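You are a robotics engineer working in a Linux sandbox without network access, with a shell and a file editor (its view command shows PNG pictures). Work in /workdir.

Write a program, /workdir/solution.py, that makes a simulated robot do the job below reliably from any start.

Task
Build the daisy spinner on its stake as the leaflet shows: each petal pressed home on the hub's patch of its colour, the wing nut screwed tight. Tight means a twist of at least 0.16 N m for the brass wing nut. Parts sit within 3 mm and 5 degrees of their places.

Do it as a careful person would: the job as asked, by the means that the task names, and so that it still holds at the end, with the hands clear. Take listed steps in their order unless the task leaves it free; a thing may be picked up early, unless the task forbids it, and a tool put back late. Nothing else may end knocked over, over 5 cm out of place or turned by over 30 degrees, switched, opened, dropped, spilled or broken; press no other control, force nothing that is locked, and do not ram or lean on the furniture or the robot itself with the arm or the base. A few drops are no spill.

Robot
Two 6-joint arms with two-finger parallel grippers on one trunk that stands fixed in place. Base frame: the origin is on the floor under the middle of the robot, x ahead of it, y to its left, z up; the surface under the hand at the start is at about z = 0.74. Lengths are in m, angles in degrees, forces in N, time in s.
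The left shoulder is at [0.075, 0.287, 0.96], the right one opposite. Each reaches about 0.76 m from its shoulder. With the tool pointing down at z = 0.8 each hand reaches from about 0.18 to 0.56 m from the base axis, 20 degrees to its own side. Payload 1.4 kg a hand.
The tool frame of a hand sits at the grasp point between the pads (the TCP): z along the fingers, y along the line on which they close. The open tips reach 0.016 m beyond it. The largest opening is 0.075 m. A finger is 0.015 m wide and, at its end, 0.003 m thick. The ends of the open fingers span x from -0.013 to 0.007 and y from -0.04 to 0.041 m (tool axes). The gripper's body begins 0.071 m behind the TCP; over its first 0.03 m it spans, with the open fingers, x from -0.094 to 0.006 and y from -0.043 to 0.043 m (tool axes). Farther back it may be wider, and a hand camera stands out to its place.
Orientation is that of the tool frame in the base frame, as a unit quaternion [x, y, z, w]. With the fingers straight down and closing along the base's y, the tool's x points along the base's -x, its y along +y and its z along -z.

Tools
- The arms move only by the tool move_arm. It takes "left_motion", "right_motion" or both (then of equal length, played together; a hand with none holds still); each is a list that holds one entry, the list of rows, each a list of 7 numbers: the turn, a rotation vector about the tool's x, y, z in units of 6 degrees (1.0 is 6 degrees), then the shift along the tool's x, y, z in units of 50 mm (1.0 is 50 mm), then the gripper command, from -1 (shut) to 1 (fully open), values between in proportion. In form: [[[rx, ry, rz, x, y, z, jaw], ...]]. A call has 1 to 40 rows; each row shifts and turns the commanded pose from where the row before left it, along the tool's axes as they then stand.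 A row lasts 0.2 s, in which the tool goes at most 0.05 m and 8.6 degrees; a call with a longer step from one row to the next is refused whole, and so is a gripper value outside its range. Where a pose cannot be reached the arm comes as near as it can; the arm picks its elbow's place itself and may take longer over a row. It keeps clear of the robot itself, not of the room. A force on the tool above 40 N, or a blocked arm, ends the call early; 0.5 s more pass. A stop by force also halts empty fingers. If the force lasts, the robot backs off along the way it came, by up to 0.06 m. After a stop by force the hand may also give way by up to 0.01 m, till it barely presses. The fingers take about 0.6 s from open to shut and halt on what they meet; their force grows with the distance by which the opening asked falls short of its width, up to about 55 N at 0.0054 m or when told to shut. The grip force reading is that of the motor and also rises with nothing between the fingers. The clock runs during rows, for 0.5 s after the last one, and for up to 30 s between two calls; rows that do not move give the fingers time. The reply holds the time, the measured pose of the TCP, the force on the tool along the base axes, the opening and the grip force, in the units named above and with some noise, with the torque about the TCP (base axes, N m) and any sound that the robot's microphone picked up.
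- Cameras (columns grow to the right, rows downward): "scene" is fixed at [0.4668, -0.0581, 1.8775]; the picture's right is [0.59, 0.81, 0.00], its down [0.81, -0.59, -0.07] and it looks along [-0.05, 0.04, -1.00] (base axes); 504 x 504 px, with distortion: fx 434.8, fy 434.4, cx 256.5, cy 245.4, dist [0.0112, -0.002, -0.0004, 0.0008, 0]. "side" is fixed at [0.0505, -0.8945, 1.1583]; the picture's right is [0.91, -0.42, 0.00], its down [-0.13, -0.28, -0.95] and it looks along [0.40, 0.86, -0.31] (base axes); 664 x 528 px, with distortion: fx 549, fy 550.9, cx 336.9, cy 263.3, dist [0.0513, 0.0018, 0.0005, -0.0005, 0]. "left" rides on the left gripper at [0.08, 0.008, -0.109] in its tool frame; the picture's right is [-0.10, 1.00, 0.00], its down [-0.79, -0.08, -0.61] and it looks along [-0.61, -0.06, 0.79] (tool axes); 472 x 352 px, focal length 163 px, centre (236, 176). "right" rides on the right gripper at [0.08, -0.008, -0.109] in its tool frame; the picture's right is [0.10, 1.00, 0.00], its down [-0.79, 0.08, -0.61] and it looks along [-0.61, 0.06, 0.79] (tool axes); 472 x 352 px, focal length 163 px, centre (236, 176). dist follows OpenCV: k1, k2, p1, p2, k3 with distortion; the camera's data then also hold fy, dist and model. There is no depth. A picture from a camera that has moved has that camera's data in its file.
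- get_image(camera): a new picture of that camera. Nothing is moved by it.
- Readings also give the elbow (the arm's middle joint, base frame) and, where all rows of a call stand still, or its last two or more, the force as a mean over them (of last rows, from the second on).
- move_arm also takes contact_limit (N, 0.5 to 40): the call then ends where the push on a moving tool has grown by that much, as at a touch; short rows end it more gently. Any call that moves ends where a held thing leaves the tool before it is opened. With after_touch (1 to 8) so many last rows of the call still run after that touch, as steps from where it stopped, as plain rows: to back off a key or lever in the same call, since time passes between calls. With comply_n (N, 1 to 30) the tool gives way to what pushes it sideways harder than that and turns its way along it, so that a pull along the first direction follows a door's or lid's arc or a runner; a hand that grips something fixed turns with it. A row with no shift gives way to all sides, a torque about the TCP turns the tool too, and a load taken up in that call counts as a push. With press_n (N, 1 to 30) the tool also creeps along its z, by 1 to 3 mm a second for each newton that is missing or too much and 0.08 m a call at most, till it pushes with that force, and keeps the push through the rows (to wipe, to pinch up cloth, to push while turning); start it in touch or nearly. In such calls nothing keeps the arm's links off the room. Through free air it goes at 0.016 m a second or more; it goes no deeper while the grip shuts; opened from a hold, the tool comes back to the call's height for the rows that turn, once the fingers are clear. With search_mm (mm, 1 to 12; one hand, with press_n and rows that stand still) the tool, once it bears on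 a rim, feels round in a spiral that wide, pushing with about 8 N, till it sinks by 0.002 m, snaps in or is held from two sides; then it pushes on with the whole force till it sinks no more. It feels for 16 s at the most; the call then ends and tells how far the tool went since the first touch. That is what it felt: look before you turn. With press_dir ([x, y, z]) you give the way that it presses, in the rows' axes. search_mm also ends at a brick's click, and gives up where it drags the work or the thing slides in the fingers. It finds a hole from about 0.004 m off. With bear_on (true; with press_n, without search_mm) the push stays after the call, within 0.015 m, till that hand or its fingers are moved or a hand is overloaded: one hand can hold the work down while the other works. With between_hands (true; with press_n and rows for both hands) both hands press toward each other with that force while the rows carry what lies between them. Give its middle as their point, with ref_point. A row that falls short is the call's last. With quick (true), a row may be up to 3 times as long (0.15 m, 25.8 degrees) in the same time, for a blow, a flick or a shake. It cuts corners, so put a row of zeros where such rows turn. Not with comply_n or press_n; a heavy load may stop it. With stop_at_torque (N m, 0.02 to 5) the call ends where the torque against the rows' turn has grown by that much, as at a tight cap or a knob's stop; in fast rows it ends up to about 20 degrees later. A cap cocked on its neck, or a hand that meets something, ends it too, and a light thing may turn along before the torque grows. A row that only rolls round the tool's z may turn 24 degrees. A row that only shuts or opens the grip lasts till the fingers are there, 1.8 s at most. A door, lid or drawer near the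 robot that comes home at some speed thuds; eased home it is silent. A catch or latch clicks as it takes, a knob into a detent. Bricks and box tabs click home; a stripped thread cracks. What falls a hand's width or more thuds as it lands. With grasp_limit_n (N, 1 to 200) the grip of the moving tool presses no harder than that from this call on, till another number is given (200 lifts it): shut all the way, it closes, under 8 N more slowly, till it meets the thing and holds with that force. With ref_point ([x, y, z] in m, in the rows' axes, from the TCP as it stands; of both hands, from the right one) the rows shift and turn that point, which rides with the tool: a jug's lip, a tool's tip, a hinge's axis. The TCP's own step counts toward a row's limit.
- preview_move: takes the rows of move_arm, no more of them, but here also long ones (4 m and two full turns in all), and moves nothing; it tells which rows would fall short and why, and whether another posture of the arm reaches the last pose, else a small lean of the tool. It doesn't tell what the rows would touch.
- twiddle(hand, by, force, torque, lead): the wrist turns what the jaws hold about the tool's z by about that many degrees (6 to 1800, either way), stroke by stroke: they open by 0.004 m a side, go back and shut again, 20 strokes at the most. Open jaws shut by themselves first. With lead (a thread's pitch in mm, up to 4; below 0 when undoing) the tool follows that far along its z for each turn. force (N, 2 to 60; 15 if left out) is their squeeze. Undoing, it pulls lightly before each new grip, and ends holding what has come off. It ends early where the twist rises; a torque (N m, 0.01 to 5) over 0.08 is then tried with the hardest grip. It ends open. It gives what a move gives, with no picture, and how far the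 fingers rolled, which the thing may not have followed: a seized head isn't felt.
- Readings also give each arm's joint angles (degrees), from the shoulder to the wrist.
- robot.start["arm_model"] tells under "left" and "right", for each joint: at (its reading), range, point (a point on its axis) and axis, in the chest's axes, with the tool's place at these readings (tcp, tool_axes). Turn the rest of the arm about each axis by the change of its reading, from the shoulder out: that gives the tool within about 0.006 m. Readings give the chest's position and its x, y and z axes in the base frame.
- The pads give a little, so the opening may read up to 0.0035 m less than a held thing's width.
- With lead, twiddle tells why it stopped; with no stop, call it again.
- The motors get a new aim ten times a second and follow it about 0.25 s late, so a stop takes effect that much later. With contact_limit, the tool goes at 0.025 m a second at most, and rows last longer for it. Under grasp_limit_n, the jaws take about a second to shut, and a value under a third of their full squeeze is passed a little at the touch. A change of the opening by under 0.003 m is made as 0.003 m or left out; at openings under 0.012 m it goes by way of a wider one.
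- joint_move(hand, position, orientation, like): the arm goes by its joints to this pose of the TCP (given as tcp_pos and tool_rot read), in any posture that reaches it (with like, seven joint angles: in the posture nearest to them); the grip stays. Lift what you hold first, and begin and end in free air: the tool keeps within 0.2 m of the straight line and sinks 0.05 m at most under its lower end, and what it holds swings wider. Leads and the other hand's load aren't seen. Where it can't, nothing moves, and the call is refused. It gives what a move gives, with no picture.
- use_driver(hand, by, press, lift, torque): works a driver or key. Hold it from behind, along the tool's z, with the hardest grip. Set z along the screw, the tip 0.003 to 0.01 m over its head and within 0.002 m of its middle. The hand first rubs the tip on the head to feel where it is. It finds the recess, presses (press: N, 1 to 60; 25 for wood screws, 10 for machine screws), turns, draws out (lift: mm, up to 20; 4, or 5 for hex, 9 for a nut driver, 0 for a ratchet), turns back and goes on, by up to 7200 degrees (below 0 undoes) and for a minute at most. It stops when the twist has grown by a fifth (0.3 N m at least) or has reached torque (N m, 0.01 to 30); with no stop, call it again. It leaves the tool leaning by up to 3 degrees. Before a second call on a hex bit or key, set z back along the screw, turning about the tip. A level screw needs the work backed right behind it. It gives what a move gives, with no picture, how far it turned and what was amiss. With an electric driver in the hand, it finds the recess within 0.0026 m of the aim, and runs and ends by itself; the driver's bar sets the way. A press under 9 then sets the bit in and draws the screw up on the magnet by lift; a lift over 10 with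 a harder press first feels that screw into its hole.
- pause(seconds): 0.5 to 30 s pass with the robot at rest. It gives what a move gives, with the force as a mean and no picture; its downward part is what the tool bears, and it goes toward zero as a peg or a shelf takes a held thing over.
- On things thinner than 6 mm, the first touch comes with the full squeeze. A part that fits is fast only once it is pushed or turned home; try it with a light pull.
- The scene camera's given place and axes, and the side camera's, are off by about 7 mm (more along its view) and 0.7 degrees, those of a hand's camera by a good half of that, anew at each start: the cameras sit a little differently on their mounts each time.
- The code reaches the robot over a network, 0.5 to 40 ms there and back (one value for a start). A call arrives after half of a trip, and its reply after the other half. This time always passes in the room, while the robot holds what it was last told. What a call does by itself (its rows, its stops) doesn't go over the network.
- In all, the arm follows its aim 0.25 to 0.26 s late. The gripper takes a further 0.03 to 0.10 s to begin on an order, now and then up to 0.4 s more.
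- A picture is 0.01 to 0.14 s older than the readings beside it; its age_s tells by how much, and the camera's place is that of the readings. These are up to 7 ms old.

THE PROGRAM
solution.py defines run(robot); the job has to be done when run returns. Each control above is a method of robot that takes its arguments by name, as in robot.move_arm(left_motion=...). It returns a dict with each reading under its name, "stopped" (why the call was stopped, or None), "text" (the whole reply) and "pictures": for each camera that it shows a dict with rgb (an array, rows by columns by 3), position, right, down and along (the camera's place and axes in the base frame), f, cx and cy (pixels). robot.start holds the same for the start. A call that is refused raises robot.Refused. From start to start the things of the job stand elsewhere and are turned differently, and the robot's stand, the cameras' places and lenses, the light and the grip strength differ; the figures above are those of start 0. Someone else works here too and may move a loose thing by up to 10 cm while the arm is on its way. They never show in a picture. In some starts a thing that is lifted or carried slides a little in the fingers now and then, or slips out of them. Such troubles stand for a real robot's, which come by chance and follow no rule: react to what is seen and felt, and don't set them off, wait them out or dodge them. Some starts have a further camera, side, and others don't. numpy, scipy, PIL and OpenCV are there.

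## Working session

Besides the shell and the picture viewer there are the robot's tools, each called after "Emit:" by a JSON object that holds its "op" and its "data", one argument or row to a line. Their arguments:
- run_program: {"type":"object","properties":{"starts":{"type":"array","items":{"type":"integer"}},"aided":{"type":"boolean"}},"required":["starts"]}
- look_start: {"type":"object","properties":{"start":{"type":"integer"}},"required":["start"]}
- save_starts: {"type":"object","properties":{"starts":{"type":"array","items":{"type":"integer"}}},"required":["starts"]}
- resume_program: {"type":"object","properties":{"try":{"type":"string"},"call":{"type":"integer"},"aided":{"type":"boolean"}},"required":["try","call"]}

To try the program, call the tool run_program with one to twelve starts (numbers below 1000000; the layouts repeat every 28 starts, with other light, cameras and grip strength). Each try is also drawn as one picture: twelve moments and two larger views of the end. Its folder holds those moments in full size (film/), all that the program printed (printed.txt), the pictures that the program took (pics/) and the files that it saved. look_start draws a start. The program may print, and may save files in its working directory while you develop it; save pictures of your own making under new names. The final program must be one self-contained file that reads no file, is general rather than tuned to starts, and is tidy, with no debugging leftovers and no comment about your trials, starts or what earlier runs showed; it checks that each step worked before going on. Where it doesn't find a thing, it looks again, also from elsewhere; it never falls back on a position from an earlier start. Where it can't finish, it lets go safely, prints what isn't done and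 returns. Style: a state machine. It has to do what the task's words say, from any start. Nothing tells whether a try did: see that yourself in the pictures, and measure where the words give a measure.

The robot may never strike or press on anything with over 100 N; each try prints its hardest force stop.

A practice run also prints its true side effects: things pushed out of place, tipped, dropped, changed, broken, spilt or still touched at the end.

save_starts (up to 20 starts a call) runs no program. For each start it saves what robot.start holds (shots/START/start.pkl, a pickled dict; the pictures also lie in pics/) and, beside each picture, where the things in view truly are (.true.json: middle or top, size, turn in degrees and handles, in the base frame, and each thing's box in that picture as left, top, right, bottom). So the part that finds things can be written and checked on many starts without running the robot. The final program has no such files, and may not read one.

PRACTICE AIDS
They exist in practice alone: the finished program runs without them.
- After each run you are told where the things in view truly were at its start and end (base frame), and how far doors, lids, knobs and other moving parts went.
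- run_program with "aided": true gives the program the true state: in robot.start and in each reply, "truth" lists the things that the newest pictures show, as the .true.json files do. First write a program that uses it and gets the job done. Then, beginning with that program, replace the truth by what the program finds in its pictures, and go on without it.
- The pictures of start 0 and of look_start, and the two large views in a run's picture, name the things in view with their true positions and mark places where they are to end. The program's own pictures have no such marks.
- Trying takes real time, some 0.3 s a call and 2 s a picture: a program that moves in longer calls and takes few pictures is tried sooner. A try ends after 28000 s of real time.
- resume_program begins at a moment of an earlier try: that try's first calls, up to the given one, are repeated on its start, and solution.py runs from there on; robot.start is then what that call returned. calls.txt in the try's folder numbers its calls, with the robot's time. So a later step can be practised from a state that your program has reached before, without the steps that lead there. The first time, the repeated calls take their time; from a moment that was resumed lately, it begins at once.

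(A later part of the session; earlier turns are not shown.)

View /workdir/view/a.png

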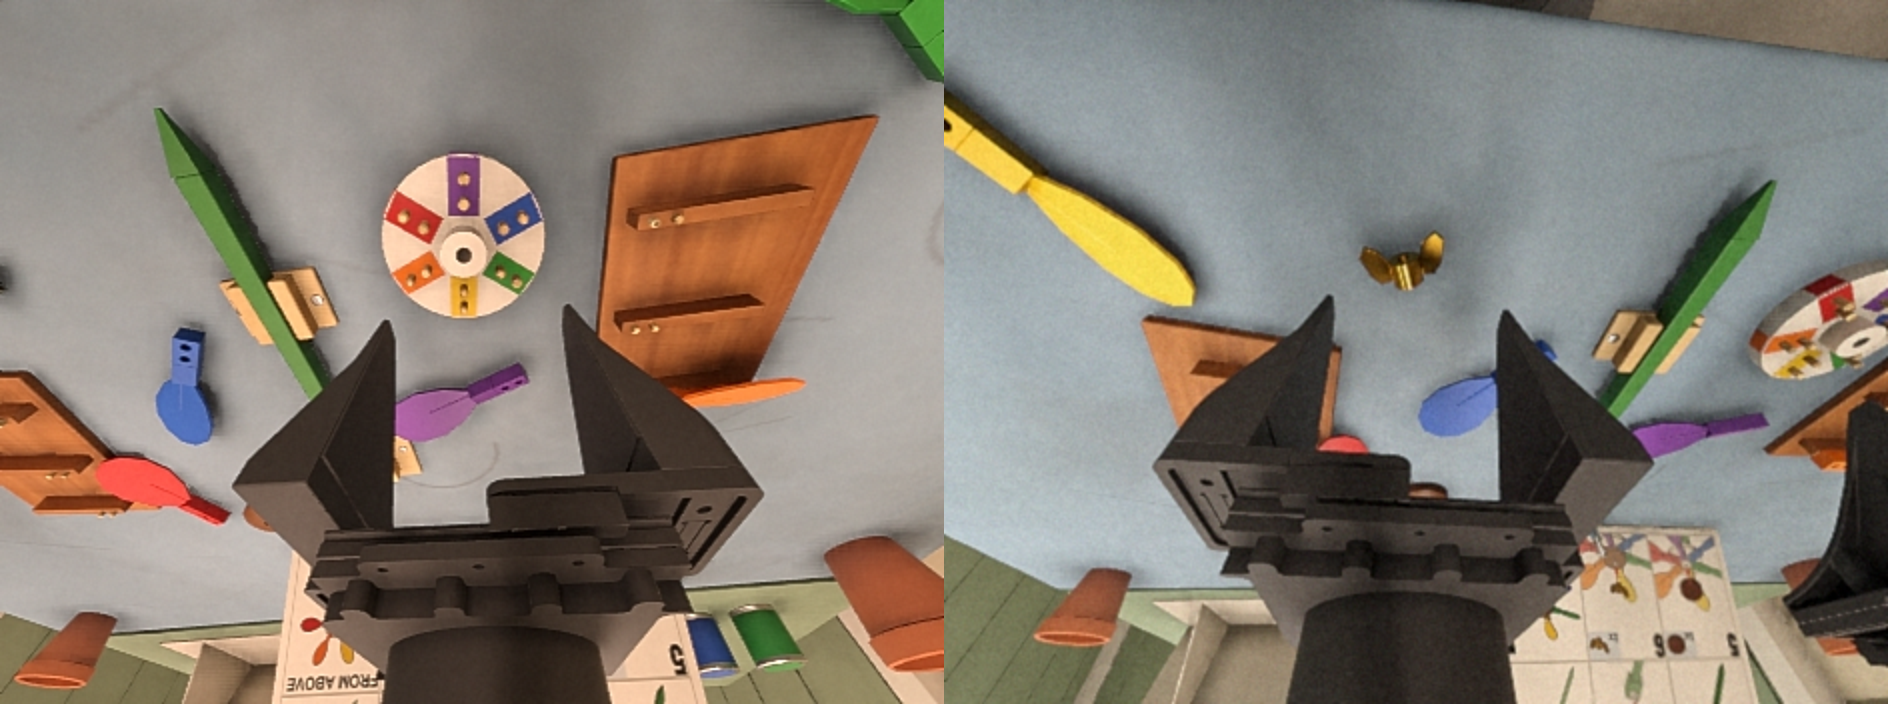

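```bash
cd /workdir; mkdir -p src dev; cat > dev/kin0.py <<'EOF'
import pickle, numpy as np, json, glob
from scipy.spatial.transform import Rotation as Rot
np.set_printoptions(precision=4, suppress=True, linewidth=150)
def poe(m,q):
    T=np.eye(4)
    for i in range(7):
        ax=np.array(m['axis'][i]); 
        if not ax.any(): continue
        R=Rot.from_rotvec(ax/np.linalg.norm(ax)*np.radians(q[i]-m['at'][i])).as_matrix(); p=np.array(m['point'][i])
        A=np.eye(4); A[:3,:3]=R; A[:3,3]=p-R@p; T=T@A
        yield T
for st in (0,1,5,17):
  s=pickle.load(open(f'shots/{st}/start.pkl','rb'))
  for h in ('left','right'):
    m=s['arm_model'][h]
    q=[0,0,0,90,0,90,0]
    Ts=list(poe(m,q)); idx=[0,1,3,4,5,6]
    print(st,h, s['chest position'])
    if st<2:
      for T,i in zip(Ts,idx): print('  ',i,(T@np.r_[m['point'][i],1])[:3], T[:3,:3]@m['axis'][i])
    print('  tcp',(Ts[-1]@np.r_[m['tcp'],1])[:3], (Ts[-1][:3,:3]@np.array(m['tool_axes']).T).T.ravel())
S={}
for i in range(40):
    for f in glob.glob(f'shots/{i}/pics/*.true.json'):
        for t in json.load(open(f))['things']: S.setdefault(t['name'],set()).add(tuple(t['size']))
print(S)
for i in range(40):
    s=pickle.load(open(f'shots/{i}/start.pkl','rb'))
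    print(i,[(c,p['f'],p['rgb'].shape[:2]) for c,p in s['pictures'].items()], s['pictures']['scene']['position'], s['left_tcp_pos'], s['right_tcp_pos']) if i%4==0 else 0
EOF
python3 dev/kin0.py
```

```text
0 left [-0.0001, -0.0001, 0.96]
   0 [ 0.06    0.3    -0.0409] [ 0.  0. -1.]
   1 [ 0.08    0.2999 -0.    ] [ 0.0001  1.     -0.    ]
   3 [0.08  0.3   0.264] [ 0.0001  1.     -0.    ]
   4 [0.325  0.3    0.3241] [0.0001 1.     0.    ]
   5 [0.399  0.3    0.3636] [-0.0001  0.      1.    ]
   6 [0.4343 0.2999 0.3241] [-1.      0.0001 -0.0001]
  tcp [0.5654 0.3    0.2801] [ 0.0002  0.     -1.      0.0001  1.      0.      1.     -0.0001  0.0001]
0 right [-0.0001, -0.0001, 0.96]
   0 [ 0.06   -0.3    -0.0409] [0. 0. 1.]
   1 [ 0.0799 -0.3     0.    ] [ 0.0001  1.     -0.    ]
   3 [ 0.08  -0.3    0.264] [0.0001 1.     0.    ]
   4 [ 0.325  -0.3     0.3241] [0.0001 1.     0.    ]
   5 [ 0.3991 -0.3     0.3635] [ 0. -0. -1.]
   6 [ 0.4343 -0.3001  0.324 ] [ 1.     -0.0001  0.    ]
  tcp [ 0.5654 -0.3     0.28  ] [ 0.     -0.0001 -1.      0.0001  1.     -0.      1.     -0.0001  0.    ]
1 left [0.0001, 0.0, 0.9598]
   0 [ 0.06    0.3    -0.0409] [ 0.  0. -1.]
   1 [0.08 0.3  0.  ] [ 0.  1. -0.]
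   3 [0.08  0.3   0.264] [ 0.  1. -0.]
   4 [0.325 0.3   0.324] [ 0.  1. -0.]
   5 [0.3991 0.3    0.3635] [ 0.0002 -0.      1.    ]
   6 [0.4343 0.3    0.324 ] [-1.     -0.      0.0001]
  tcp [0.5653 0.3    0.28  ] [-0.0002 -0.0001 -1.     -0.      1.     -0.0001  1.      0.     -0.0001]
1 right [0.0001, 0.0, 0.9598]
   0 [ 0.06   -0.3    -0.0409] [0. 0. 1.]
   1 [ 0.08 -0.3  -0.  ] [-0.0001  1.      0.    ]
   3 [ 0.08   -0.2999  0.264 ] [-0.0001  1.     -0.    ]
   4 [ 0.325  -0.2999  0.324 ] [-0.0001  1.     -0.    ]
   5 [ 0.3991 -0.3     0.3636] [ 0.0001  0.     -1.    ]
   6 [ 0.4343 -0.3     0.3241] [ 1.     -0.      0.0001]
  tcp [ 0.5654 -0.3     0.2801] [ 0.0001  0.0001 -1.      0.      1.      0.0001  1.     -0.      0.0001]
5 left [0.0002, -0.0002, 0.96]
  tcp [0.5652 0.3    0.28  ] [ 0.0002 -0.0001 -1.      0.0001  1.     -0.0001  1.     -0.0001  0.0002]
5 right [0.0002, -0.0002, 0.96]
  tcp [ 0.5653 -0.3     0.2799] [ 0.      0.0001 -1.      0.      1.      0.0001  1.     -0.     -0.    ]
17 left [-0.0001, 0.0001, 0.9599]
  tcp [0.5653 0.3001 0.28  ] [ 0.0001  0.0001 -1.      0.      1.      0.0001  1.     -0.      0.0001]
17 right [-0.0001, 0.0001, 0.9599]
  tcp [ 0.5653 -0.3     0.28  ] [-0.      0.0001 -1.      0.0001  1.      0.0001  1.     -0.0001 -0.    ]
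{'spinner hub': {(0.088, 0.088, 0.024)}, 'daisy centre': {(0.056, 0.056, 0.016)}, 'red petal': {(0.122, 0.043, 0.025)}, 'orange petal': {(0.075, 0.11, 0.025)}, 'yellow petal': {(0.075, 0.11, 0.025)}, 'green petal': {(0.122, 0.043, 0.025)}, 'blue petal': {(0.075, 0.11, 0.025)}, 'purple petal': {(0.075, 0.11, 0.025)}, 'brass wing nut': {(0.046, 0.017, 0.025)}, 'spinner stake': {(0.03, 0.265, 0.083)}, 'right petal rack': {(0.12, 0.18, 0.029)}, 'left petal rack': {(0.12, 0.18, 0.029)}, 'daisy spinner leaflet': {(0.42, 0.193, 0.265)}}
0 [('scene', 434.8, (504, 504)), ('right', 163.2, (352, 472)), ('left', 163.2, (352, 472)), ('side', 549.0, (528, 664))] [ 0.4668 -0.0581  1.8775] [0.2563, 0.0913, 1.0284] [0.2937, -0.1585, 0.9785]
4 [('scene', 453.8, (504, 504)), ('right', 163.2, (352, 472)), ('left', 163.2, (352, 472)), ('side', 688.3, (528, 664))] [0.3777 0.1972 1.8083] [0.3136, 0.1087, 0.9791] [0.2742, -0.1895, 1.0274]
8 [('scene', 464.0, (504, 504)), ('right', 163.2, (352, 472)), ('left', 163.2, (352, 472)), ('side', 502.9, (528, 664))] [0.3649 0.41   1.7465] [0.309, 0.1229, 0.9789] [0.2926, -0.16, 1.0175]
12 [('scene', 687.0, (504, 504)), ('right', 163.2, (352, 472)), ('left', 163.2, (352, 472)), ('side', 665.5, (528, 664))] [ 0.1218 -0.407   2.0766] [0.2652, 0.0679, 0.979] [0.3113, -0.2428, 0.9786]
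16 [('scene', 498.2, (504, 504)), ('right', 163.2, (352, 472)), ('left', 163.2, (352, 472)), ('side', 692.6, (528, 664))] [0.0676 0.1299 1.832 ] [0.3079, 0.376, 0.978] [0.3226, -0.3028, 1.0126]
20 [('scene', 687.0, (504, 504)), ('right', 163.2, (352, 472)), ('left', 163.2, (352, 472)), ('side', 561.4, (528, 664))] [ 0.2486 -0.2349  2.0876] [0.303, 0.1383, 0.9794] [0.3021, -0.1399, 0.9784]
24 [('scene', 458.4, (504, 504)), ('right', 163.2, (352, 472)), ('left', 163.2, (352, 472)), ('side', 542.2, (528, 664))] [0.1579 0.0944 1.8435] [0.3318, 0.2143, 0.9784] [0.2658, -0.0646, 0.9788]
28 [('scene', 687.0, (504, 504)), ('right', 163.2, (352, 472)), ('left', 163.2, (352, 472)), ('side', 532.9, (528, 664))] [0.049  0.3875 2.1737] [0.2845, 0.4286, 0.9772] [0.292, -0.1603, 0.9784]
32 [('scene', 556.6, (504, 504)), ('right', 163.2, (352, 472)), ('left', 163.2, (352, 472)), ('side', 692.6, (528, 664))] [0.5093 0.3195 1.8086] [0.2829, 0.4347, 0.9768] [0.3249, -0.2178, 0.9788]
36 [('scene', 463.0, (504, 504)), ('right', 163.2, (352, 472)), ('left', 163.2, (352, 472)), ('side', 581.8, (528, 664))] [0.7026 0.1268 1.7752] [0.3062, 0.1295, 0.9788] [0.3066, -0.1298, 0.9789]
```

```bash
cd /workdir; cat > src/a_geom.py <<'EOF'
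import math

import cv2
import numpy as np
from scipy import ndimage
from scipy.spatial import ConvexHull
from scipy.spatial.transform import Rotation

# ---------------------------------------------------------------- geometry

MM = 0.001
DEG = math.pi / 180
X, Y, Z = np.eye(3)


def unit(v):
    v = np.asarray(v, float)
    return v / (np.linalg.norm(v, axis=-1, keepdims=True) + 1e-12)


def rot(vector):
    return cv2.Rodrigues(np.asarray(vector, float))[0]


def rotvec(R):
    return Rotation.from_matrix(R).as_rotvec()


def wrap(angle):
    return (angle + math.pi) % (2 * math.pi) - math.pi


def pose(R=None, p=(0, 0, 0)):
    T = np.eye(4)
    if R is not None:
        T[:3, :3] = R
    T[:3, 3] = p
    return T


def shift(x=0.0, y=0.0, z=0.0):
    return pose(None, (x, y, z))


def turn(axis, angle):
    return pose(rot(np.asarray(axis, float) * angle))


def inv(T):
    return pose(T[:3, :3].T, -T[:3, :3].T @ T[:3, 3])


def apply(T, points):
    return np.asarray(points, float) @ T[:3, :3].T + T[:3, 3]


def twist(T):
    """A small pose as six numbers: rotation vector, then shift."""
    return np.r_[rotvec(T[:3, :3]), T[:3, 3]]


def untwist(v):
    return pose(rot(v[:3]), v[3:])


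def between(A, B, s):
    R = A[:3, :3] @ rot(s * rotvec(A[:3, :3].T @ B[:3, :3]))
    return pose(R, (1 - s) * A[:3, 3] + s * B[:3, 3])


def gap(A, B):
    """Distance and angle between two poses."""
    return (float(np.linalg.norm(A[:3, 3] - B[:3, 3])),
            float(np.linalg.norm(rotvec(A[:3, :3].T @ B[:3, :3]))))


def angle_between(a, b):
    return math.acos(float(np.clip(unit(a) @ unit(b), -1, 1)))


def heading(v):
    return math.atan2(v[1], v[0])


def frame(z, x, p=(0, 0, 0)):
    """The pose at p with this z axis and its x axis as near to x as can be."""
    z = unit(z)
    x = unit(np.asarray(x, float) - z * (z @ x))
    return pose(np.column_stack([x, np.cross(z, x), z]), p)


def cross_matrix(v):
    return np.array([[0, -v[2], v[1]], [v[2], 0, -v[0]], [-v[1], v[0], 0]])


EOF
cat > src/b_kin.py <<'EOF'
# -------------------------------------------------------------- kinematics
# Joints here: turret, shoulder, elbow, wrist pitch, wrist swing, roll; all
# zero with the upper arm upright and the forearm and tool pointing ahead.

SIDES = {'left': 1, 'right': -1}
TURRET = np.array([0.06, 0.3, 0.96])
SHOULDER_OUT, UPPER_ARM, FOREARM, WRIST = 0.02, 0.264, (0.245, 0.06), 0.074
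WRIST_TO_TCP = np.array([0.044, 0.0, 0.1663])
TOOL_AT_ZERO = np.array([[0.0, 0, 1], [0, 1, 0], [-1, 0, 0]])
LOW = np.radians([-145, -85, -66, -85, -80, -115])
HIGH = np.radians([145, 115, 82, 85, 80, 115])


def links(side, q):
    """Each joint's place and axis, and the tool's pose."""
    R = rot(Z * q[0])
    places = [TURRET * (1, SIDES[side], 1)]
    axes = [Z, R[:, 1], R[:, 1], R[:, 1]]
    places.append(places[-1] + R[:, 0] * SHOULDER_OUT)
    for angle, link in zip(q[1:4], ((0, 0, UPPER_ARM), (FOREARM[0], 0, FOREARM[1]), (WRIST, 0, 0))):
        R = R @ rot(Y * angle)
        places.append(places[-1] + R @ link)
    axes.append(R[:, 2])
    R = R @ rot(Z * q[4])
    axes.append(R[:, 0])
    places.append(places[-1])
    R = R @ rot(X * q[5]) @ TOOL_AT_ZERO
    return np.array(places), np.array(axes), pose(R, places[-1] + R @ WRIST_TO_TCP)


def forward(side, q):
    return links(side, q)[2]


def inverse(side, T):
    """The joints for a tool pose, or None if it is beyond the arm's length."""
    w = T[:3, 3] - T[:3, :3] @ WRIST_TO_TCP - TURRET * (1, SIDES[side], 1)
    turret = heading(w)
    M = rot(-Z * turret) @ T[:3, :3] @ TOOL_AT_ZERO.T
    swing = math.asin(min(1.0, max(-1.0, M[1, 0])))
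    pitch = math.atan2(-M[2, 0], M[0, 0])
    roll = math.atan2(-M[1, 2], M[1, 1])
    out = math.hypot(w[0], w[1]) - SHOULDER_OUT - WRIST * math.cos(pitch)
    up = w[2] + WRIST * math.sin(pitch)
    fore = math.hypot(*FOREARM)
    c = (out * out + up * up - UPPER_ARM ** 2 - fore ** 2) / (2 * UPPER_ARM * fore)
    if abs(c) > 1:
        return None
    bend = math.acos(c)
    shoulder = math.atan2(out, up) - math.atan2(fore * math.sin(bend), UPPER_ARM + fore * c)
    elbow = bend - math.atan2(*FOREARM)
    return np.array([turret, shoulder, elbow, wrap(pitch - shoulder - elbow), swing, roll])


def room(q):
    """How far the joints are from their nearest limit."""
    return -1.0 if q is None else float(min((q - LOW).min(), (HIGH - q).min()))


def jacobian(side, q):
    """Turn and shift of the tool, in its own axes, for a turn of each joint."""
    places, axes, T = links(side, q)
    R = T[:3, :3]
    return np.vstack([(axes @ R).T, (np.cross(axes, T[:3, 3] - places) @ R).T])


EOF
cat > dev/probe.py <<'EOF'
"""dev helpers: a simple logged robot"""
import pickle, time, sys
exec(open('/workdir/src/a_geom.py').read()); exec(open('/workdir/src/b_kin.py').read())
np.set_printoptions(precision=4, suppress=True, linewidth=170)
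CAM = {s: None for s in SIDES}
def tool(r, s): return pose(Rotation.from_quat(r[s+'_tool_rot']).as_matrix(), r[s+'_tcp_pos'])
def campose(p): 
    R=np.column_stack([p['right'],p['down'],p['along']]); u,_,v=np.linalg.svd(R); return pose(u@v, p['position'])
def joints(r,s):
    j=np.radians(r[s+'_joint angles']); k=SIDES[s]
    return np.array([-k*j[0], j[1], j[3]-90*DEG, j[4], k*(j[5]-90*DEG), -k*j[6]])
class P:
    def __init__(s, robot, cmd=None):
        s.r=robot; s.last=robot.start; s.log=[('start',{},robot.start)]
        s.cmd={h:tool(robot.start,h) for h in SIDES}; s.jaw={h:1.0 for h in SIDES}
    def call(s,name,**k):
        r=getattr(s.r,name)(**k); s.log.append((name,dict(k,_cmd=dict(s.cmd)),r))
        if 'left_tcp_pos' in r: s.last=r
        if r.get('stopped'): print('STOPPED',name,r['stopped'])
        return r
    def save(s): pickle.dump(s.log,open('log.pkl','wb'))
    def rows(s,h,poses,jaw=None):
        if jaw is not None: s.jaw[h]=jaw
        out=[]; c=s.cmd[h]
        for T in poses:
            d=twist(inv(c)@T); out.append([float(v) for v in np.r_[d[:3]/(6*DEG), d[3:]/0.05, s.jaw[h]]]); c=T
        s.cmd[h]=c; return out
    def play(s,h,poses,jaw=None,**k):
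        for i in range(0,len(poses),40):
            r=s.call('move_arm',**{h+'_motion':[s.rows(h,poses[i:i+40],jaw)]},**k)
        return r
    def line(s,h,T,step=0.04,jaw=None,still=0,**k):
        d,a=gap(s.cmd[h],T); n=max(1,math.ceil(max(d/step,a/(8*DEG)*0.045/max(step,0.02))))
        return s.play(h,[between(s.cmd[h],T,(i+1)/n) for i in range(n)]+[T]*still,jaw,**k)
    def jline(s,h,T,jaw=None,**k):
        q0=inverse(h,s.cmd[h]); q1=inverse(h,T); assert room(q1)>-0.03,(q1,)
        n=1
        while True:
            Ts=[forward(h,q0+(q1-q0)*i/n) for i in range(n+1)]
            g=np.array([gap(a,b) for a,b in zip(Ts,Ts[1:])]).max(0)
            if g[0]<0.048 and g[1]<8.4*DEG: break
            n+=1
        return s.play(h,Ts[1:],jaw,**k)
    def pic(s,c): return s.call('get_image',camera=c)
    def T(s,h): return tool(s.last,h)
    def cam_in_tool(s,h): return inv(tool(s.r.start,h))@campose(s.r.start['pictures'][h])
def down(yaw,pitch=0,p=(0,0,0),roll=0):
    """tool pointing down, body toward yaw, fingers pitched toward yaw"""
    return pose(rot(Z*yaw)@rot(X*roll)@rot(-Y*pitch)@np.diag([-1.,1,-1]),p)
EOF
cat > dev/t1.py <<'EOF'
exec(open('/workdir/dev/probe.py').read())
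C={h:[] for h in SIDES}
for st in range(40):
  s=pickle.load(open(f'shots/{st}/start.pkl','rb'))
  for h in SIDES:
    T=tool(s,h); q=joints(s,h); 
    if st<3: print(np.degrees(inverse(h,T)-q), gap(forward(h,q),T))
    C[h].append(twist(inv(T)@campose(s['pictures'][h])))
for h in SIDES: print(h,np.round(np.mean(C[h],0),5).tolist(),np.std(C[h],0)); print(untwist(np.mean(C[h],0)))
for ax in [(0.425,.1),(0.475,0.05),(0.475,0),(0.525,0),(0.525,0.05),(0.575,0.1),(0.575,0.05),(0.575,0)]:
  out=[]
  for yaw in range(-180,180,30):
    best=None
    for pitch in sorted(range(-60,61,2),key=abs):
        if room(inverse('left',down(yaw*DEG,pitch*DEG,(*ax,0.81))))>0: best=pitch;break
    out.append(best)
  print(ax,out)
EOF
python3 dev/t1.py
```

```text
[ 0.0224  0.0502  0.0133  0.0247 -0.0224 -0.0492] (0.0002623075071728135, 0.0020257405674857848)
[ 0.052   0.0224  0.065  -0.0986 -0.0942  0.0385] (0.00046273727996866296, 0.0016650298371826526)
[-0.048  -0.0934  0.0717  0.0122 -0.0168 -0.0058] (0.0005605809757881102, 0.0008133375482544784)
[-0.0466 -0.0025 -0.0611 -0.0314  0.0484 -0.0462] (0.00043009222844539696, 0.0018650845249755126)
[ 0.033  -0.0613  0.2344 -0.1614  0.0227 -0.054 ] (0.000740284190866909, 0.0015848867220194197)
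[ 0.1014  0.1208 -0.0723  0.0263 -0.0008 -0.0416] (0.0005924834257992854, 0.0028139340521030143)
left [-0.49652, -0.54729, 1.60164, 0.08005, 0.00788, -0.10922] [0.0014 0.0012 0.0013 0.0005 0.0004 0.0002]
[[-0.0975 -0.787  -0.6092  0.08  ]
 [ 0.9952 -0.0772 -0.0595  0.0079]
 [-0.0001 -0.6121  0.7908 -0.1092]
 [ 0.      0.      0.      1.    ]]
right [-0.53354, -0.48369, 1.41554, 0.08018, -0.00783, -0.10872] [0.0013 0.0013 0.0013 0.0004 0.0002 0.0003]
[[ 0.0974 -0.7871 -0.6091  0.0802]
 [ 0.9952  0.077   0.0597 -0.0078]
 [-0.0001 -0.6121  0.7908 -0.1087]
 [ 0.      0.      0.      1.    ]]
(0.425, 0.1) [None, -4, 0, 0, 0, 0, 0, 0, 0, 0, None, None]
(0.475, 0.05) [None, 0, 0, 0, 0, 2, 0, 0, 0, -6, None, None]
(0.475, 0) [None, 0, 0, 6, 8, 8, 8, 4, 0, None, None, None]
(0.525, 0) [None, -6, None, 24, 18, 18, 20, 26, None, -20, None, None]
(0.525, 0.05) [None, -10, None, 12, 12, 12, 12, 12, None, 0, None, None]
(0.575, 0.1) [None, None, None, 30, 20, 18, 18, 22, None, -10, None, None]
(0.575, 0.05) [None, None, None, 38, 24, 22, 24, 32, None, -20, None, None]
(0.575, 0) [None, -32, None, 46, 30, 28, 30, 48, None, -30, None, None]
```

```bash
cd /workdir; cat > solution.py <<'EOF'
exec(open('/workdir/dev/probe.py').read())
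def run(robot):
    p=P(robot)
    tr={t['name']:np.array(t['centre']) for t in robot.start['truth']}
    tr['axle']=tr['spinner stake']+[0.115,0,0.01]
    def views(h,name,zt,vs):
        c=tr[name]
        for yaw,pitch,back in vs:
            T=down(yaw*DEG,pitch*DEG,(c[0]+back*math.cos(yaw*DEG),c[1]+back*math.sin(yaw*DEG),zt))
            q=inverse(h,T)
            if room(q)<0: print('skip',name,yaw,pitch,q); continue
            if gap(p.cmd[h],T)[1]>20*DEG or gap(p.cmd[h],T)[0]>0.05:
                if p.cmd[h][2,3]<0.85: p.line(h,shift(z=0.86-p.cmd[h][2,3])@p.cmd[h])
                U=shift(z=max(0,0.86-zt))@T
                if room(inverse(h,U))>0: p.jline(h,U)
            p.line(h,T,still=1); r=p.pic(h); print(name,yaw,pitch,r['taken'], twist(inv(T)@p.T(h)))
    p.jline('right',down(-30*DEG,0,(0.28,-0.42,0.95)))
    views('left','spinner hub',0.795,[(0,0,0.04),(0,0,0.0),(60,0,0.05),(-90,0,0.03),(0,35,0.05),(-40,-25,0.0)])
    views('left','green petal',0.785,[(0,0,0.04),(60,0,0.04),(-60,0,0.04),(110,0,0.04),(-110,0,0.04)])
    views('left','orange petal',0.81,[(0,0,0.04),(70,0,0.04),(-70,0,0.04),(0,35,0.05),(-10,-25,0.0)])
    views('left','axle',0.865,[(-30,0,0.0),(-30,20,0.04),(-30,40,0.06),(-110,0,0.04),(60,0,0.04),(-140,0,0.04)])
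    p.line('left',shift(z=0.05)@p.cmd['left'])
    p.jline('left',down(30*DEG,0,(0.28,0.42,0.95)))
    views('right','brass wing nut',0.78,[(0,0,0.06),(0,0,0.02),(70,0,0.06),(-60,0,0.06),(140,0,0.06),(20,35,0.06),(30,-25,0.0)])
    views('right','blue petal',0.785,[(0,0,0.04),(-60,0,0.04),(-10,30,0.04),(30,-25,0)])
    views('right','daisy centre',0.79,[(20,20,0.0),(20,35,0.04),(20,50,0.05)])
    p.line('right',shift(z=0.05)@p.cmd['right'])
    p.jline('right',down(-30*DEG,0,(0.28,-0.42,0.95)))
    p.pic('scene');p.pic('side')
    p.save()
EOF
```

```text
(no output)
```

Emit:
{"op": "run_program", "data": {
  "starts": [1],
  "aided": true
}}

```text
start 1: the program ran to its end; ended at 140 s after 125 calls; force stops 0; side effects: none; picture: runs/005_start1/film.png
truly, at the start (base frame, m): spinner hub middle [0.305, 0.17, 0.752], turned -129.0 degrees; daisy centre middle [0.557, -0.079, 0.748], turned 40.0 degrees; red petal middle [0.498, -0.153, 0.749], turned -162.0 degrees; orange petal middle [0.428, 0.317, 0.771], turned 30.0 degrees; yellow petal middle [0.267, -0.277, 0.748], turned -82.0 degrees; green petal middle [0.224, 0.346, 0.748], turned 52.0 degrees; blue petal middle [0.381, -0.054, 0.748], turned 83.0 degrees; purple petal middle [0.427, 0.143, 0.748], turned -10.0 degrees; brass wing nut middle [0.28, -0.118, 0.748], turned -73.0 degrees; spinner stake middle [0.358, 0.05, 0.787], turned -90.0 degrees; right petal rack middle [0.427, -0.229, 0.754], turned -99.0 degrees; left petal rack middle [0.365, 0.309, 0.754], turned 90.0 degrees; daisy spinner leaflet middle [0.724, 0.12, 0.873], turned -93.0 degrees
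truly, at the end (base frame, m): spinner hub middle [0.305, 0.17, 0.752], turned -129.0 degrees; daisy centre middle [0.557, -0.079, 0.748], turned 40.0 degrees; red petal middle [0.498, -0.153, 0.749], turned -162.0 degrees; orange petal middle [0.428, 0.317, 0.771], turned 30.0 degrees; yellow petal middle [0.267, -0.277, 0.748], turned -82.0 degrees; green petal middle [0.224, 0.346, 0.748], turned 52.0 degrees; blue petal middle [0.381, -0.054, 0.748], turned 83.0 degrees; purple petal middle [0.427, 0.143, 0.748], turned -10.0 degrees; brass wing nut middle [0.28, -0.118, 0.748], turned -73.0 degrees; left petal rack middle [0.365, 0.309, 0.754], turned 90.0 degrees; right petal rack middle [0.427, -0.229, 0.754], turned -99.0 degrees; spinner stake middle [0.358, 0.05, 0.787], turned -90.0 degrees
spinner hub 0 0  [ 0.008  -0.014   0.002  -0.0035 -0.0036 -0.0064]
spinner hub 0 0  [-0.002   0.012   0.004  -0.0002  0.0002  0.0013]
spinner hub 60 0  [ 0.0164 -0.0044  0.0089 -0.0007 -0.0041 -0.0045]
spinner hub -90 0  [-0.0127 -0.0099 -0.0085 -0.001   0.0023 -0.0044]
spinner hub 0 35  [ 0.0131 -0.0092  0.0084 -0.0039 -0.003  -0.0024]
spinner hub -40 -25  [-0.0041 -0.0115 -0.0102 -0.0013  0.001  -0.0054]
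green petal 0 0  [-0.012  -0.016   0.002  -0.0036  0.0014 -0.003 ]
green petal 60 0  [ 0.0035 -0.0141  0.0044 -0.0035 -0.0027 -0.0033]
green petal -60 0  [-0.0132 -0.0109 -0.0144 -0.0019  0.0032 -0.0013]
green petal 110 0  [ 0.0025 -0.0046  1.9399  0.0468  0.0133 -0.0726]
green petal -110 0  [-0.0046  0.0066 -0.3151  0.063  -0.047  -0.1505]
orange petal 0 0  [-0.0083 -0.0021  0.9988  0.2033  0.0888 -0.1746]
orange petal 70 0  [-0.0005 -0.0029  0.9993 -0.0335  0.1834 -0.1746]
orange petal -70 0  [-0.0066  0.0046 -0.0235  0.2256 -0.1393 -0.1719]
orange petal 0 35  [-0.0145 -0.0004  0.0004  0.0716  0.1655 -0.2612]
skip orange petal -10 -25 [-0.0045  1.1564 -0.6886  1.5338  0.0716  0.1544]
skip axle -30 0 None
axle -30 20  [-0.0107 -0.0089 -0.012   0.1864  0.0398 -0.2487]
axle -30 40  [-0.0214  0.0067 -0.0001  0.089   0.04   -0.2975]
axle -110 0  [-0.0062  0.0054 -0.0281  0.0847 -0.2501 -0.1677]
axle 60 0  [-0.0002 -0.0117 -0.0072 -0.0376  0.2629 -0.1688]
axle -140 0  [-0.0186  0.001  -2.1624 -0.0186 -0.3028 -0.1682]
brass wing nut 0 0  [-0.012  -0.014  -0.002  -0.0036  0.0029 -0.0058]
brass wing nut 0 0  [ 0.002   0.01   -0.002   0.001   0.      0.0018]
brass wing nut 70 0  [ 0.0031 -0.0149  0.0063 -0.0036 -0.001  -0.0052]
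brass wing nut -60 0  [-0.0099 -0.0012 -0.0089  0.0004  0.0025 -0.0027]
brass wing nut 140 0  [ 0.0132 -0.0048  0.0061 -0.0003 -0.0024 -0.0522]
brass wing nut 20 35  [-0.0103 -0.008   0.002  -0.0324  0.0025 -0.0432]
brass wing nut 30 -25  [ 0.0045 -0.0158 -0.0011  0.0204  0.0016 -0.0491]
blue petal 0 0  [-0.02   -0.018  -0.008  -0.0029  0.0043 -0.0569]
blue petal -60 0  [-0.0124  0.0025 -0.0089  0.0008  0.0023 -0.0537]
blue petal -10 30  [-0.0122 -0.0009  0.0133 -0.0288  0.0018 -0.0471]
skip blue petal 30 -25 None
daisy centre 20 20  [ 0.0061 -0.0324  0.0123 -0.021   0.0011 -0.0545]
daisy centre 20 35  [ 0.0024  0.0151  0.0077 -0.0207  0.0025 -0.0355]
daisy centre 20 50  [ 0.0042  0.0181  0.0093 -0.0281 -0.0005 -0.0272]
```

```bash
cd /workdir; cat > dev/showlog.py <<'EOF'
exec(open('/workdir/dev/probe.py').read())
L=pickle.load(open(sys.argv[1]+'/log.pkl','rb'))
std=('time_s','left_tcp','left_tool','left_wrist','left_mom','left_grip','left_joint a','left_elb','right_tcp','right_tool','right_wrist','right_mom','right_grip','right_joint a','right_elb','chest','left_mean','right_mean','left joints allow','right joints allow','taken')
for i,(n,k,r) in enumerate(L):
    ex=[l for l in r['text'].split('\n') if l and not l.startswith(std)]
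    if ex: 
        h='left' if 'left_motion' in k else 'right'
        print(i,n,ex, r.get(h+'_joint angles'), np.degrees(inverse(h,k['_cmd'][h])) if '_cmd' in k and inverse(h,k['_cmd'][h]) is not None else None)
EOF
python3 dev/showlog.py runs/005_start1 | cut -c1-400 | head -30
```

```text
36 move_arm ["left hand out of reach, approached as far as the arm can: row 8 (row 8: the arm would meet the robot's body; short by 0.002 m and 5.0 degrees)"] [-9.6, -8.8, 0.0, 141.1, 47.5, 90.1, -10.9] [ 42.7252 -12.9934  54.3743  48.619    0.     -67.2748]
37 move_arm ["left hand out of reach, approached as far as the arm can: row 1 (row 1: the arm would meet the robot's body; short by 0.035 m and 0.0 degrees)"] [-9.7, -8.8, 0.0, 141.7, 46.9, 90.1, -10.8] [ 42.7252   1.862   63.8224  24.3156   0.     -67.2748]
40 move_arm ["left hand out of reach, approached as far as the arm can: row 12 (row 12: the arm would meet the robot's body; short by 0.001 m and 6.0 degrees)"] [-17.2, -32.5, 0.0, 137.8, 74.3, 90.2, -109.3] [-13.6835 -25.3661  62.0503  53.3158  -0.      96.3165]
41 move_arm ["left hand out of reach, approached as far as the arm can: row 1 (row 1: the arm would meet the robot's body; short by 0.038 m and 0.0 degrees)"] [-17.3, -32.5, 0.0, 137.8, 74.3, 90.2, -109.3] [-13.6835  -8.7094  73.3363  25.3731   0.      96.3165]
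43 move_arm ['left hand out of reach, approached as far as the arm can: row 2 (row 2: joint 4 at its end (1 is at the shoulder); short by 0.014 m and 0.0 degrees)'] [-17.2, -31.8, 0.0, 124.5, 87.5, 90.2, -109.2] [-13.6835 -25.3661  62.0503  53.3158   0.      96.3165]
44 move_arm ['left hand out of reach, approached as far as the arm can: row 5 (row 5: joint 4 at its end (1 is at the shoulder); short by 0.01 m and 4.0 degrees)'] [-16.6, -7.5, 0.0, 99.5, 87.4, 90.2, -74.0] [  2.1539  44.4102 -19.6128  65.2026   0.       2.1539]
52 move_arm ['left hand out of reach, approached as far as the arm can: row 11 (row 11: joint 4 at its end (1 is at the shoulder); short by 0.005 m and 8.0 degrees)'] [-28.3, -11.7, 0.0, 103.3, 87.9, 90.1, -96.7] [-8.8729 32.7684 -0.1116 57.3432 -0.     61.1271]
72 move_arm ['left hand out of reach, approached as far as the arm can: row 10 (row 10: joint 4 at its end (1 is at the shoulder); short by 0.003 m and 6.0 degrees)'] [17.8, -9.4, 0.0, 100.9, 87.8, 90.5, 1.7] [-41.0856  46.9052 -25.1532  68.248   -0.      98.9144]
75 move_arm ['left hand out of reach, approached as far as the arm can: row 1 (row 1: joint 4 at its end (1 is at the shoulder); short by 0.025 m and 0.0 degrees)'] [17.8, -9.4, 0.0, 100.9, 87.8, 90.5, 1.7] [-41.0856  46.2327 -35.354   79.1213   0.      98.9144]
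76 move_arm ['left hand out of reach, approached as far as the arm can: row 1 (row 1: joint 4 at its end (1 is at the shoulder); short by 0.021 m and 5.0 degrees)'] [19.0, -11.2, 0.0, 102.4, 87.8, 90.5, 4.8] [28.818   5.316  15.8625 68.8216  0.     -1.182 ]
92 move_arm ["right hand out of reach, approached as far as the arm can: row 1 (row 1: the arm would meet the robot's body; short by 0.007 m and 0.0 degrees)"] [60.4, 12.8, 0.0, 125.9, 40.5, 89.9, -79.3] [ 60.5805  21.1446  40.1011  28.7544   0.     -79.4195]
```

```bash
cd /workdir; cat > dev/mont.py <<'EOF'
import sys,glob
from PIL import Image, ImageDraw
d=sys.argv[1]; sc=float(sys.argv[2]); cols=int(sys.argv[3]); 
fs=sorted(f for f in glob.glob(d+'/pics/*.png') if 'scene' not in f and 'side' not in f)
if len(sys.argv)>4: fs=eval('fs['+sys.argv[4]+']') if ':' in sys.argv[4] else [f for f in fs if int(f.split('/')[-1].split('_')[0]) in eval('['+sys.argv[4]+']')]
box=eval(sys.argv[5]) if len(sys.argv)>5 else (0,0,472,260)
w,h=int((box[2]-box[0])*sc),int((box[3]-box[1])*sc)
W=Image.new('RGB',(w*cols,h*((len(fs)+cols-1)//cols)))
for i,f in enumerate(fs):
    im=Image.open(f).crop(box).resize((w,h),Image.BICUBIC); ImageDraw.Draw(im).text((2,2),f.split('/')[-1][:-4],fill=(255,255,0)); W.paste(im,((i%cols)*w,(i//cols)*h))
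W.save('view/a.png'); print(W.size,len(fs))
EOF
python3 dev/mont.py runs/005_start1 0.75 5 2:
```

```text
(1770, 1365) 33
```

View /workdir/view/a.png

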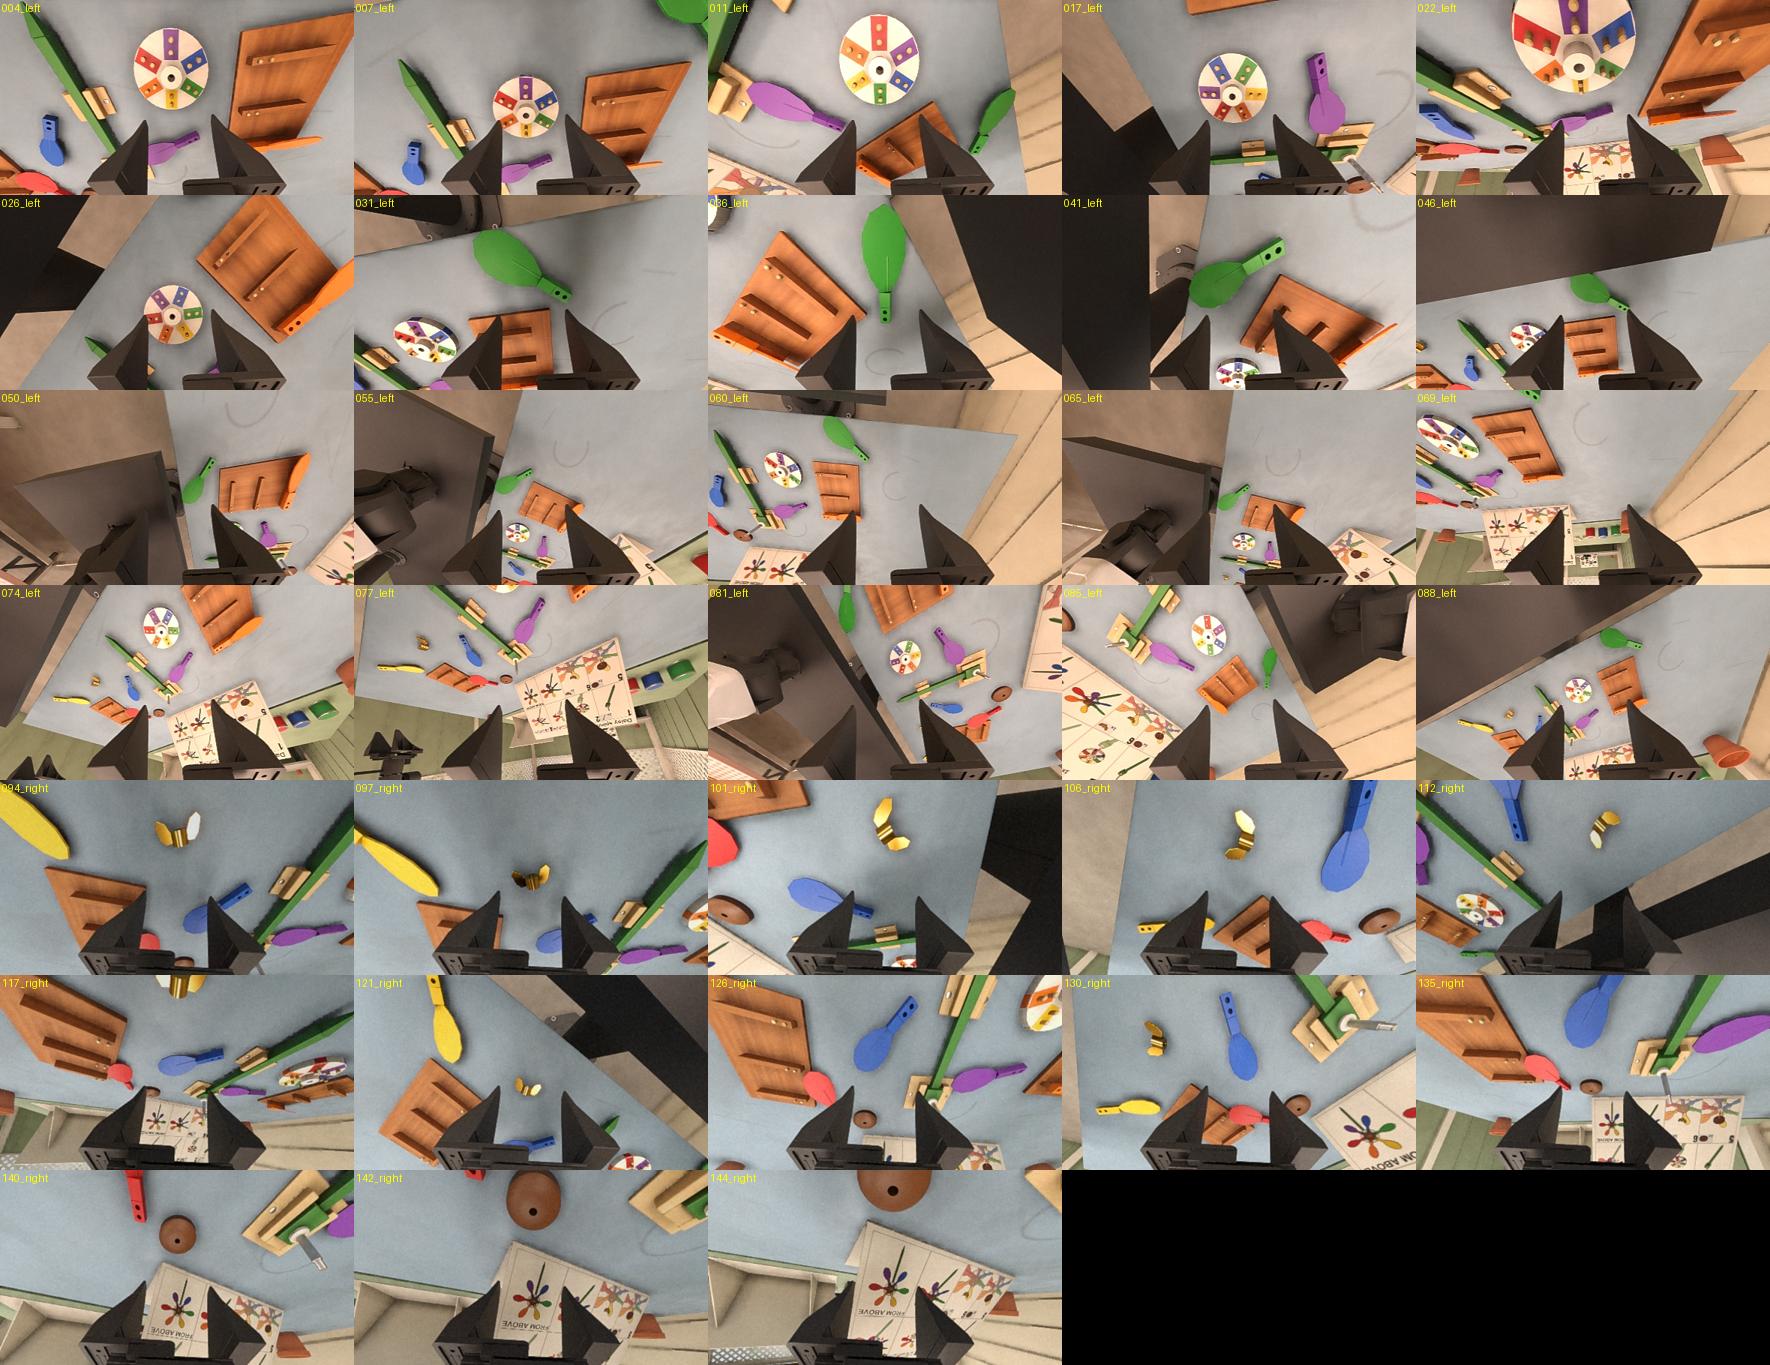

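```bash
cd /workdir; cat > dev/crops.py <<'EOF'
import sys,glob
from PIL import Image, ImageDraw
# usage: crops.py dir tile cols  num,cx,cy,half ...
d=sys.argv[1]; t=int(sys.argv[2]); cols=int(sys.argv[3]); it=[eval(a) for a in sys.argv[4:]]
W=Image.new('RGB',(t*cols,t*((len(it)+cols-1)//cols)))
for i,(n,cx,cy,h) in enumerate(it):
    f=glob.glob(f'{d}/pics/{n:03d}_*.png')[0]
    im=Image.open(f).crop((cx-h,cy-h,cx+h,cy+h)).resize((t,t),Image.BICUBIC); ImageDraw.Draw(im).text((2,2),f'{n} {cx-h},{cy-h} x{t/2/h:.1f}',fill=(255,255,0)); W.paste(im,((i%cols)*t,(i//cols)*t))
W.save('view/a.png')
EOF
python3 dev/crops.py runs/005_start1 480 3 22,212,60,90 11,228,80,66 36,234,90,85 41,240,105,75 94,238,66,40 101,242,58,40 140,365,80,60 142,240,42,45 106,400,75,80
```

```text
(no output)
```

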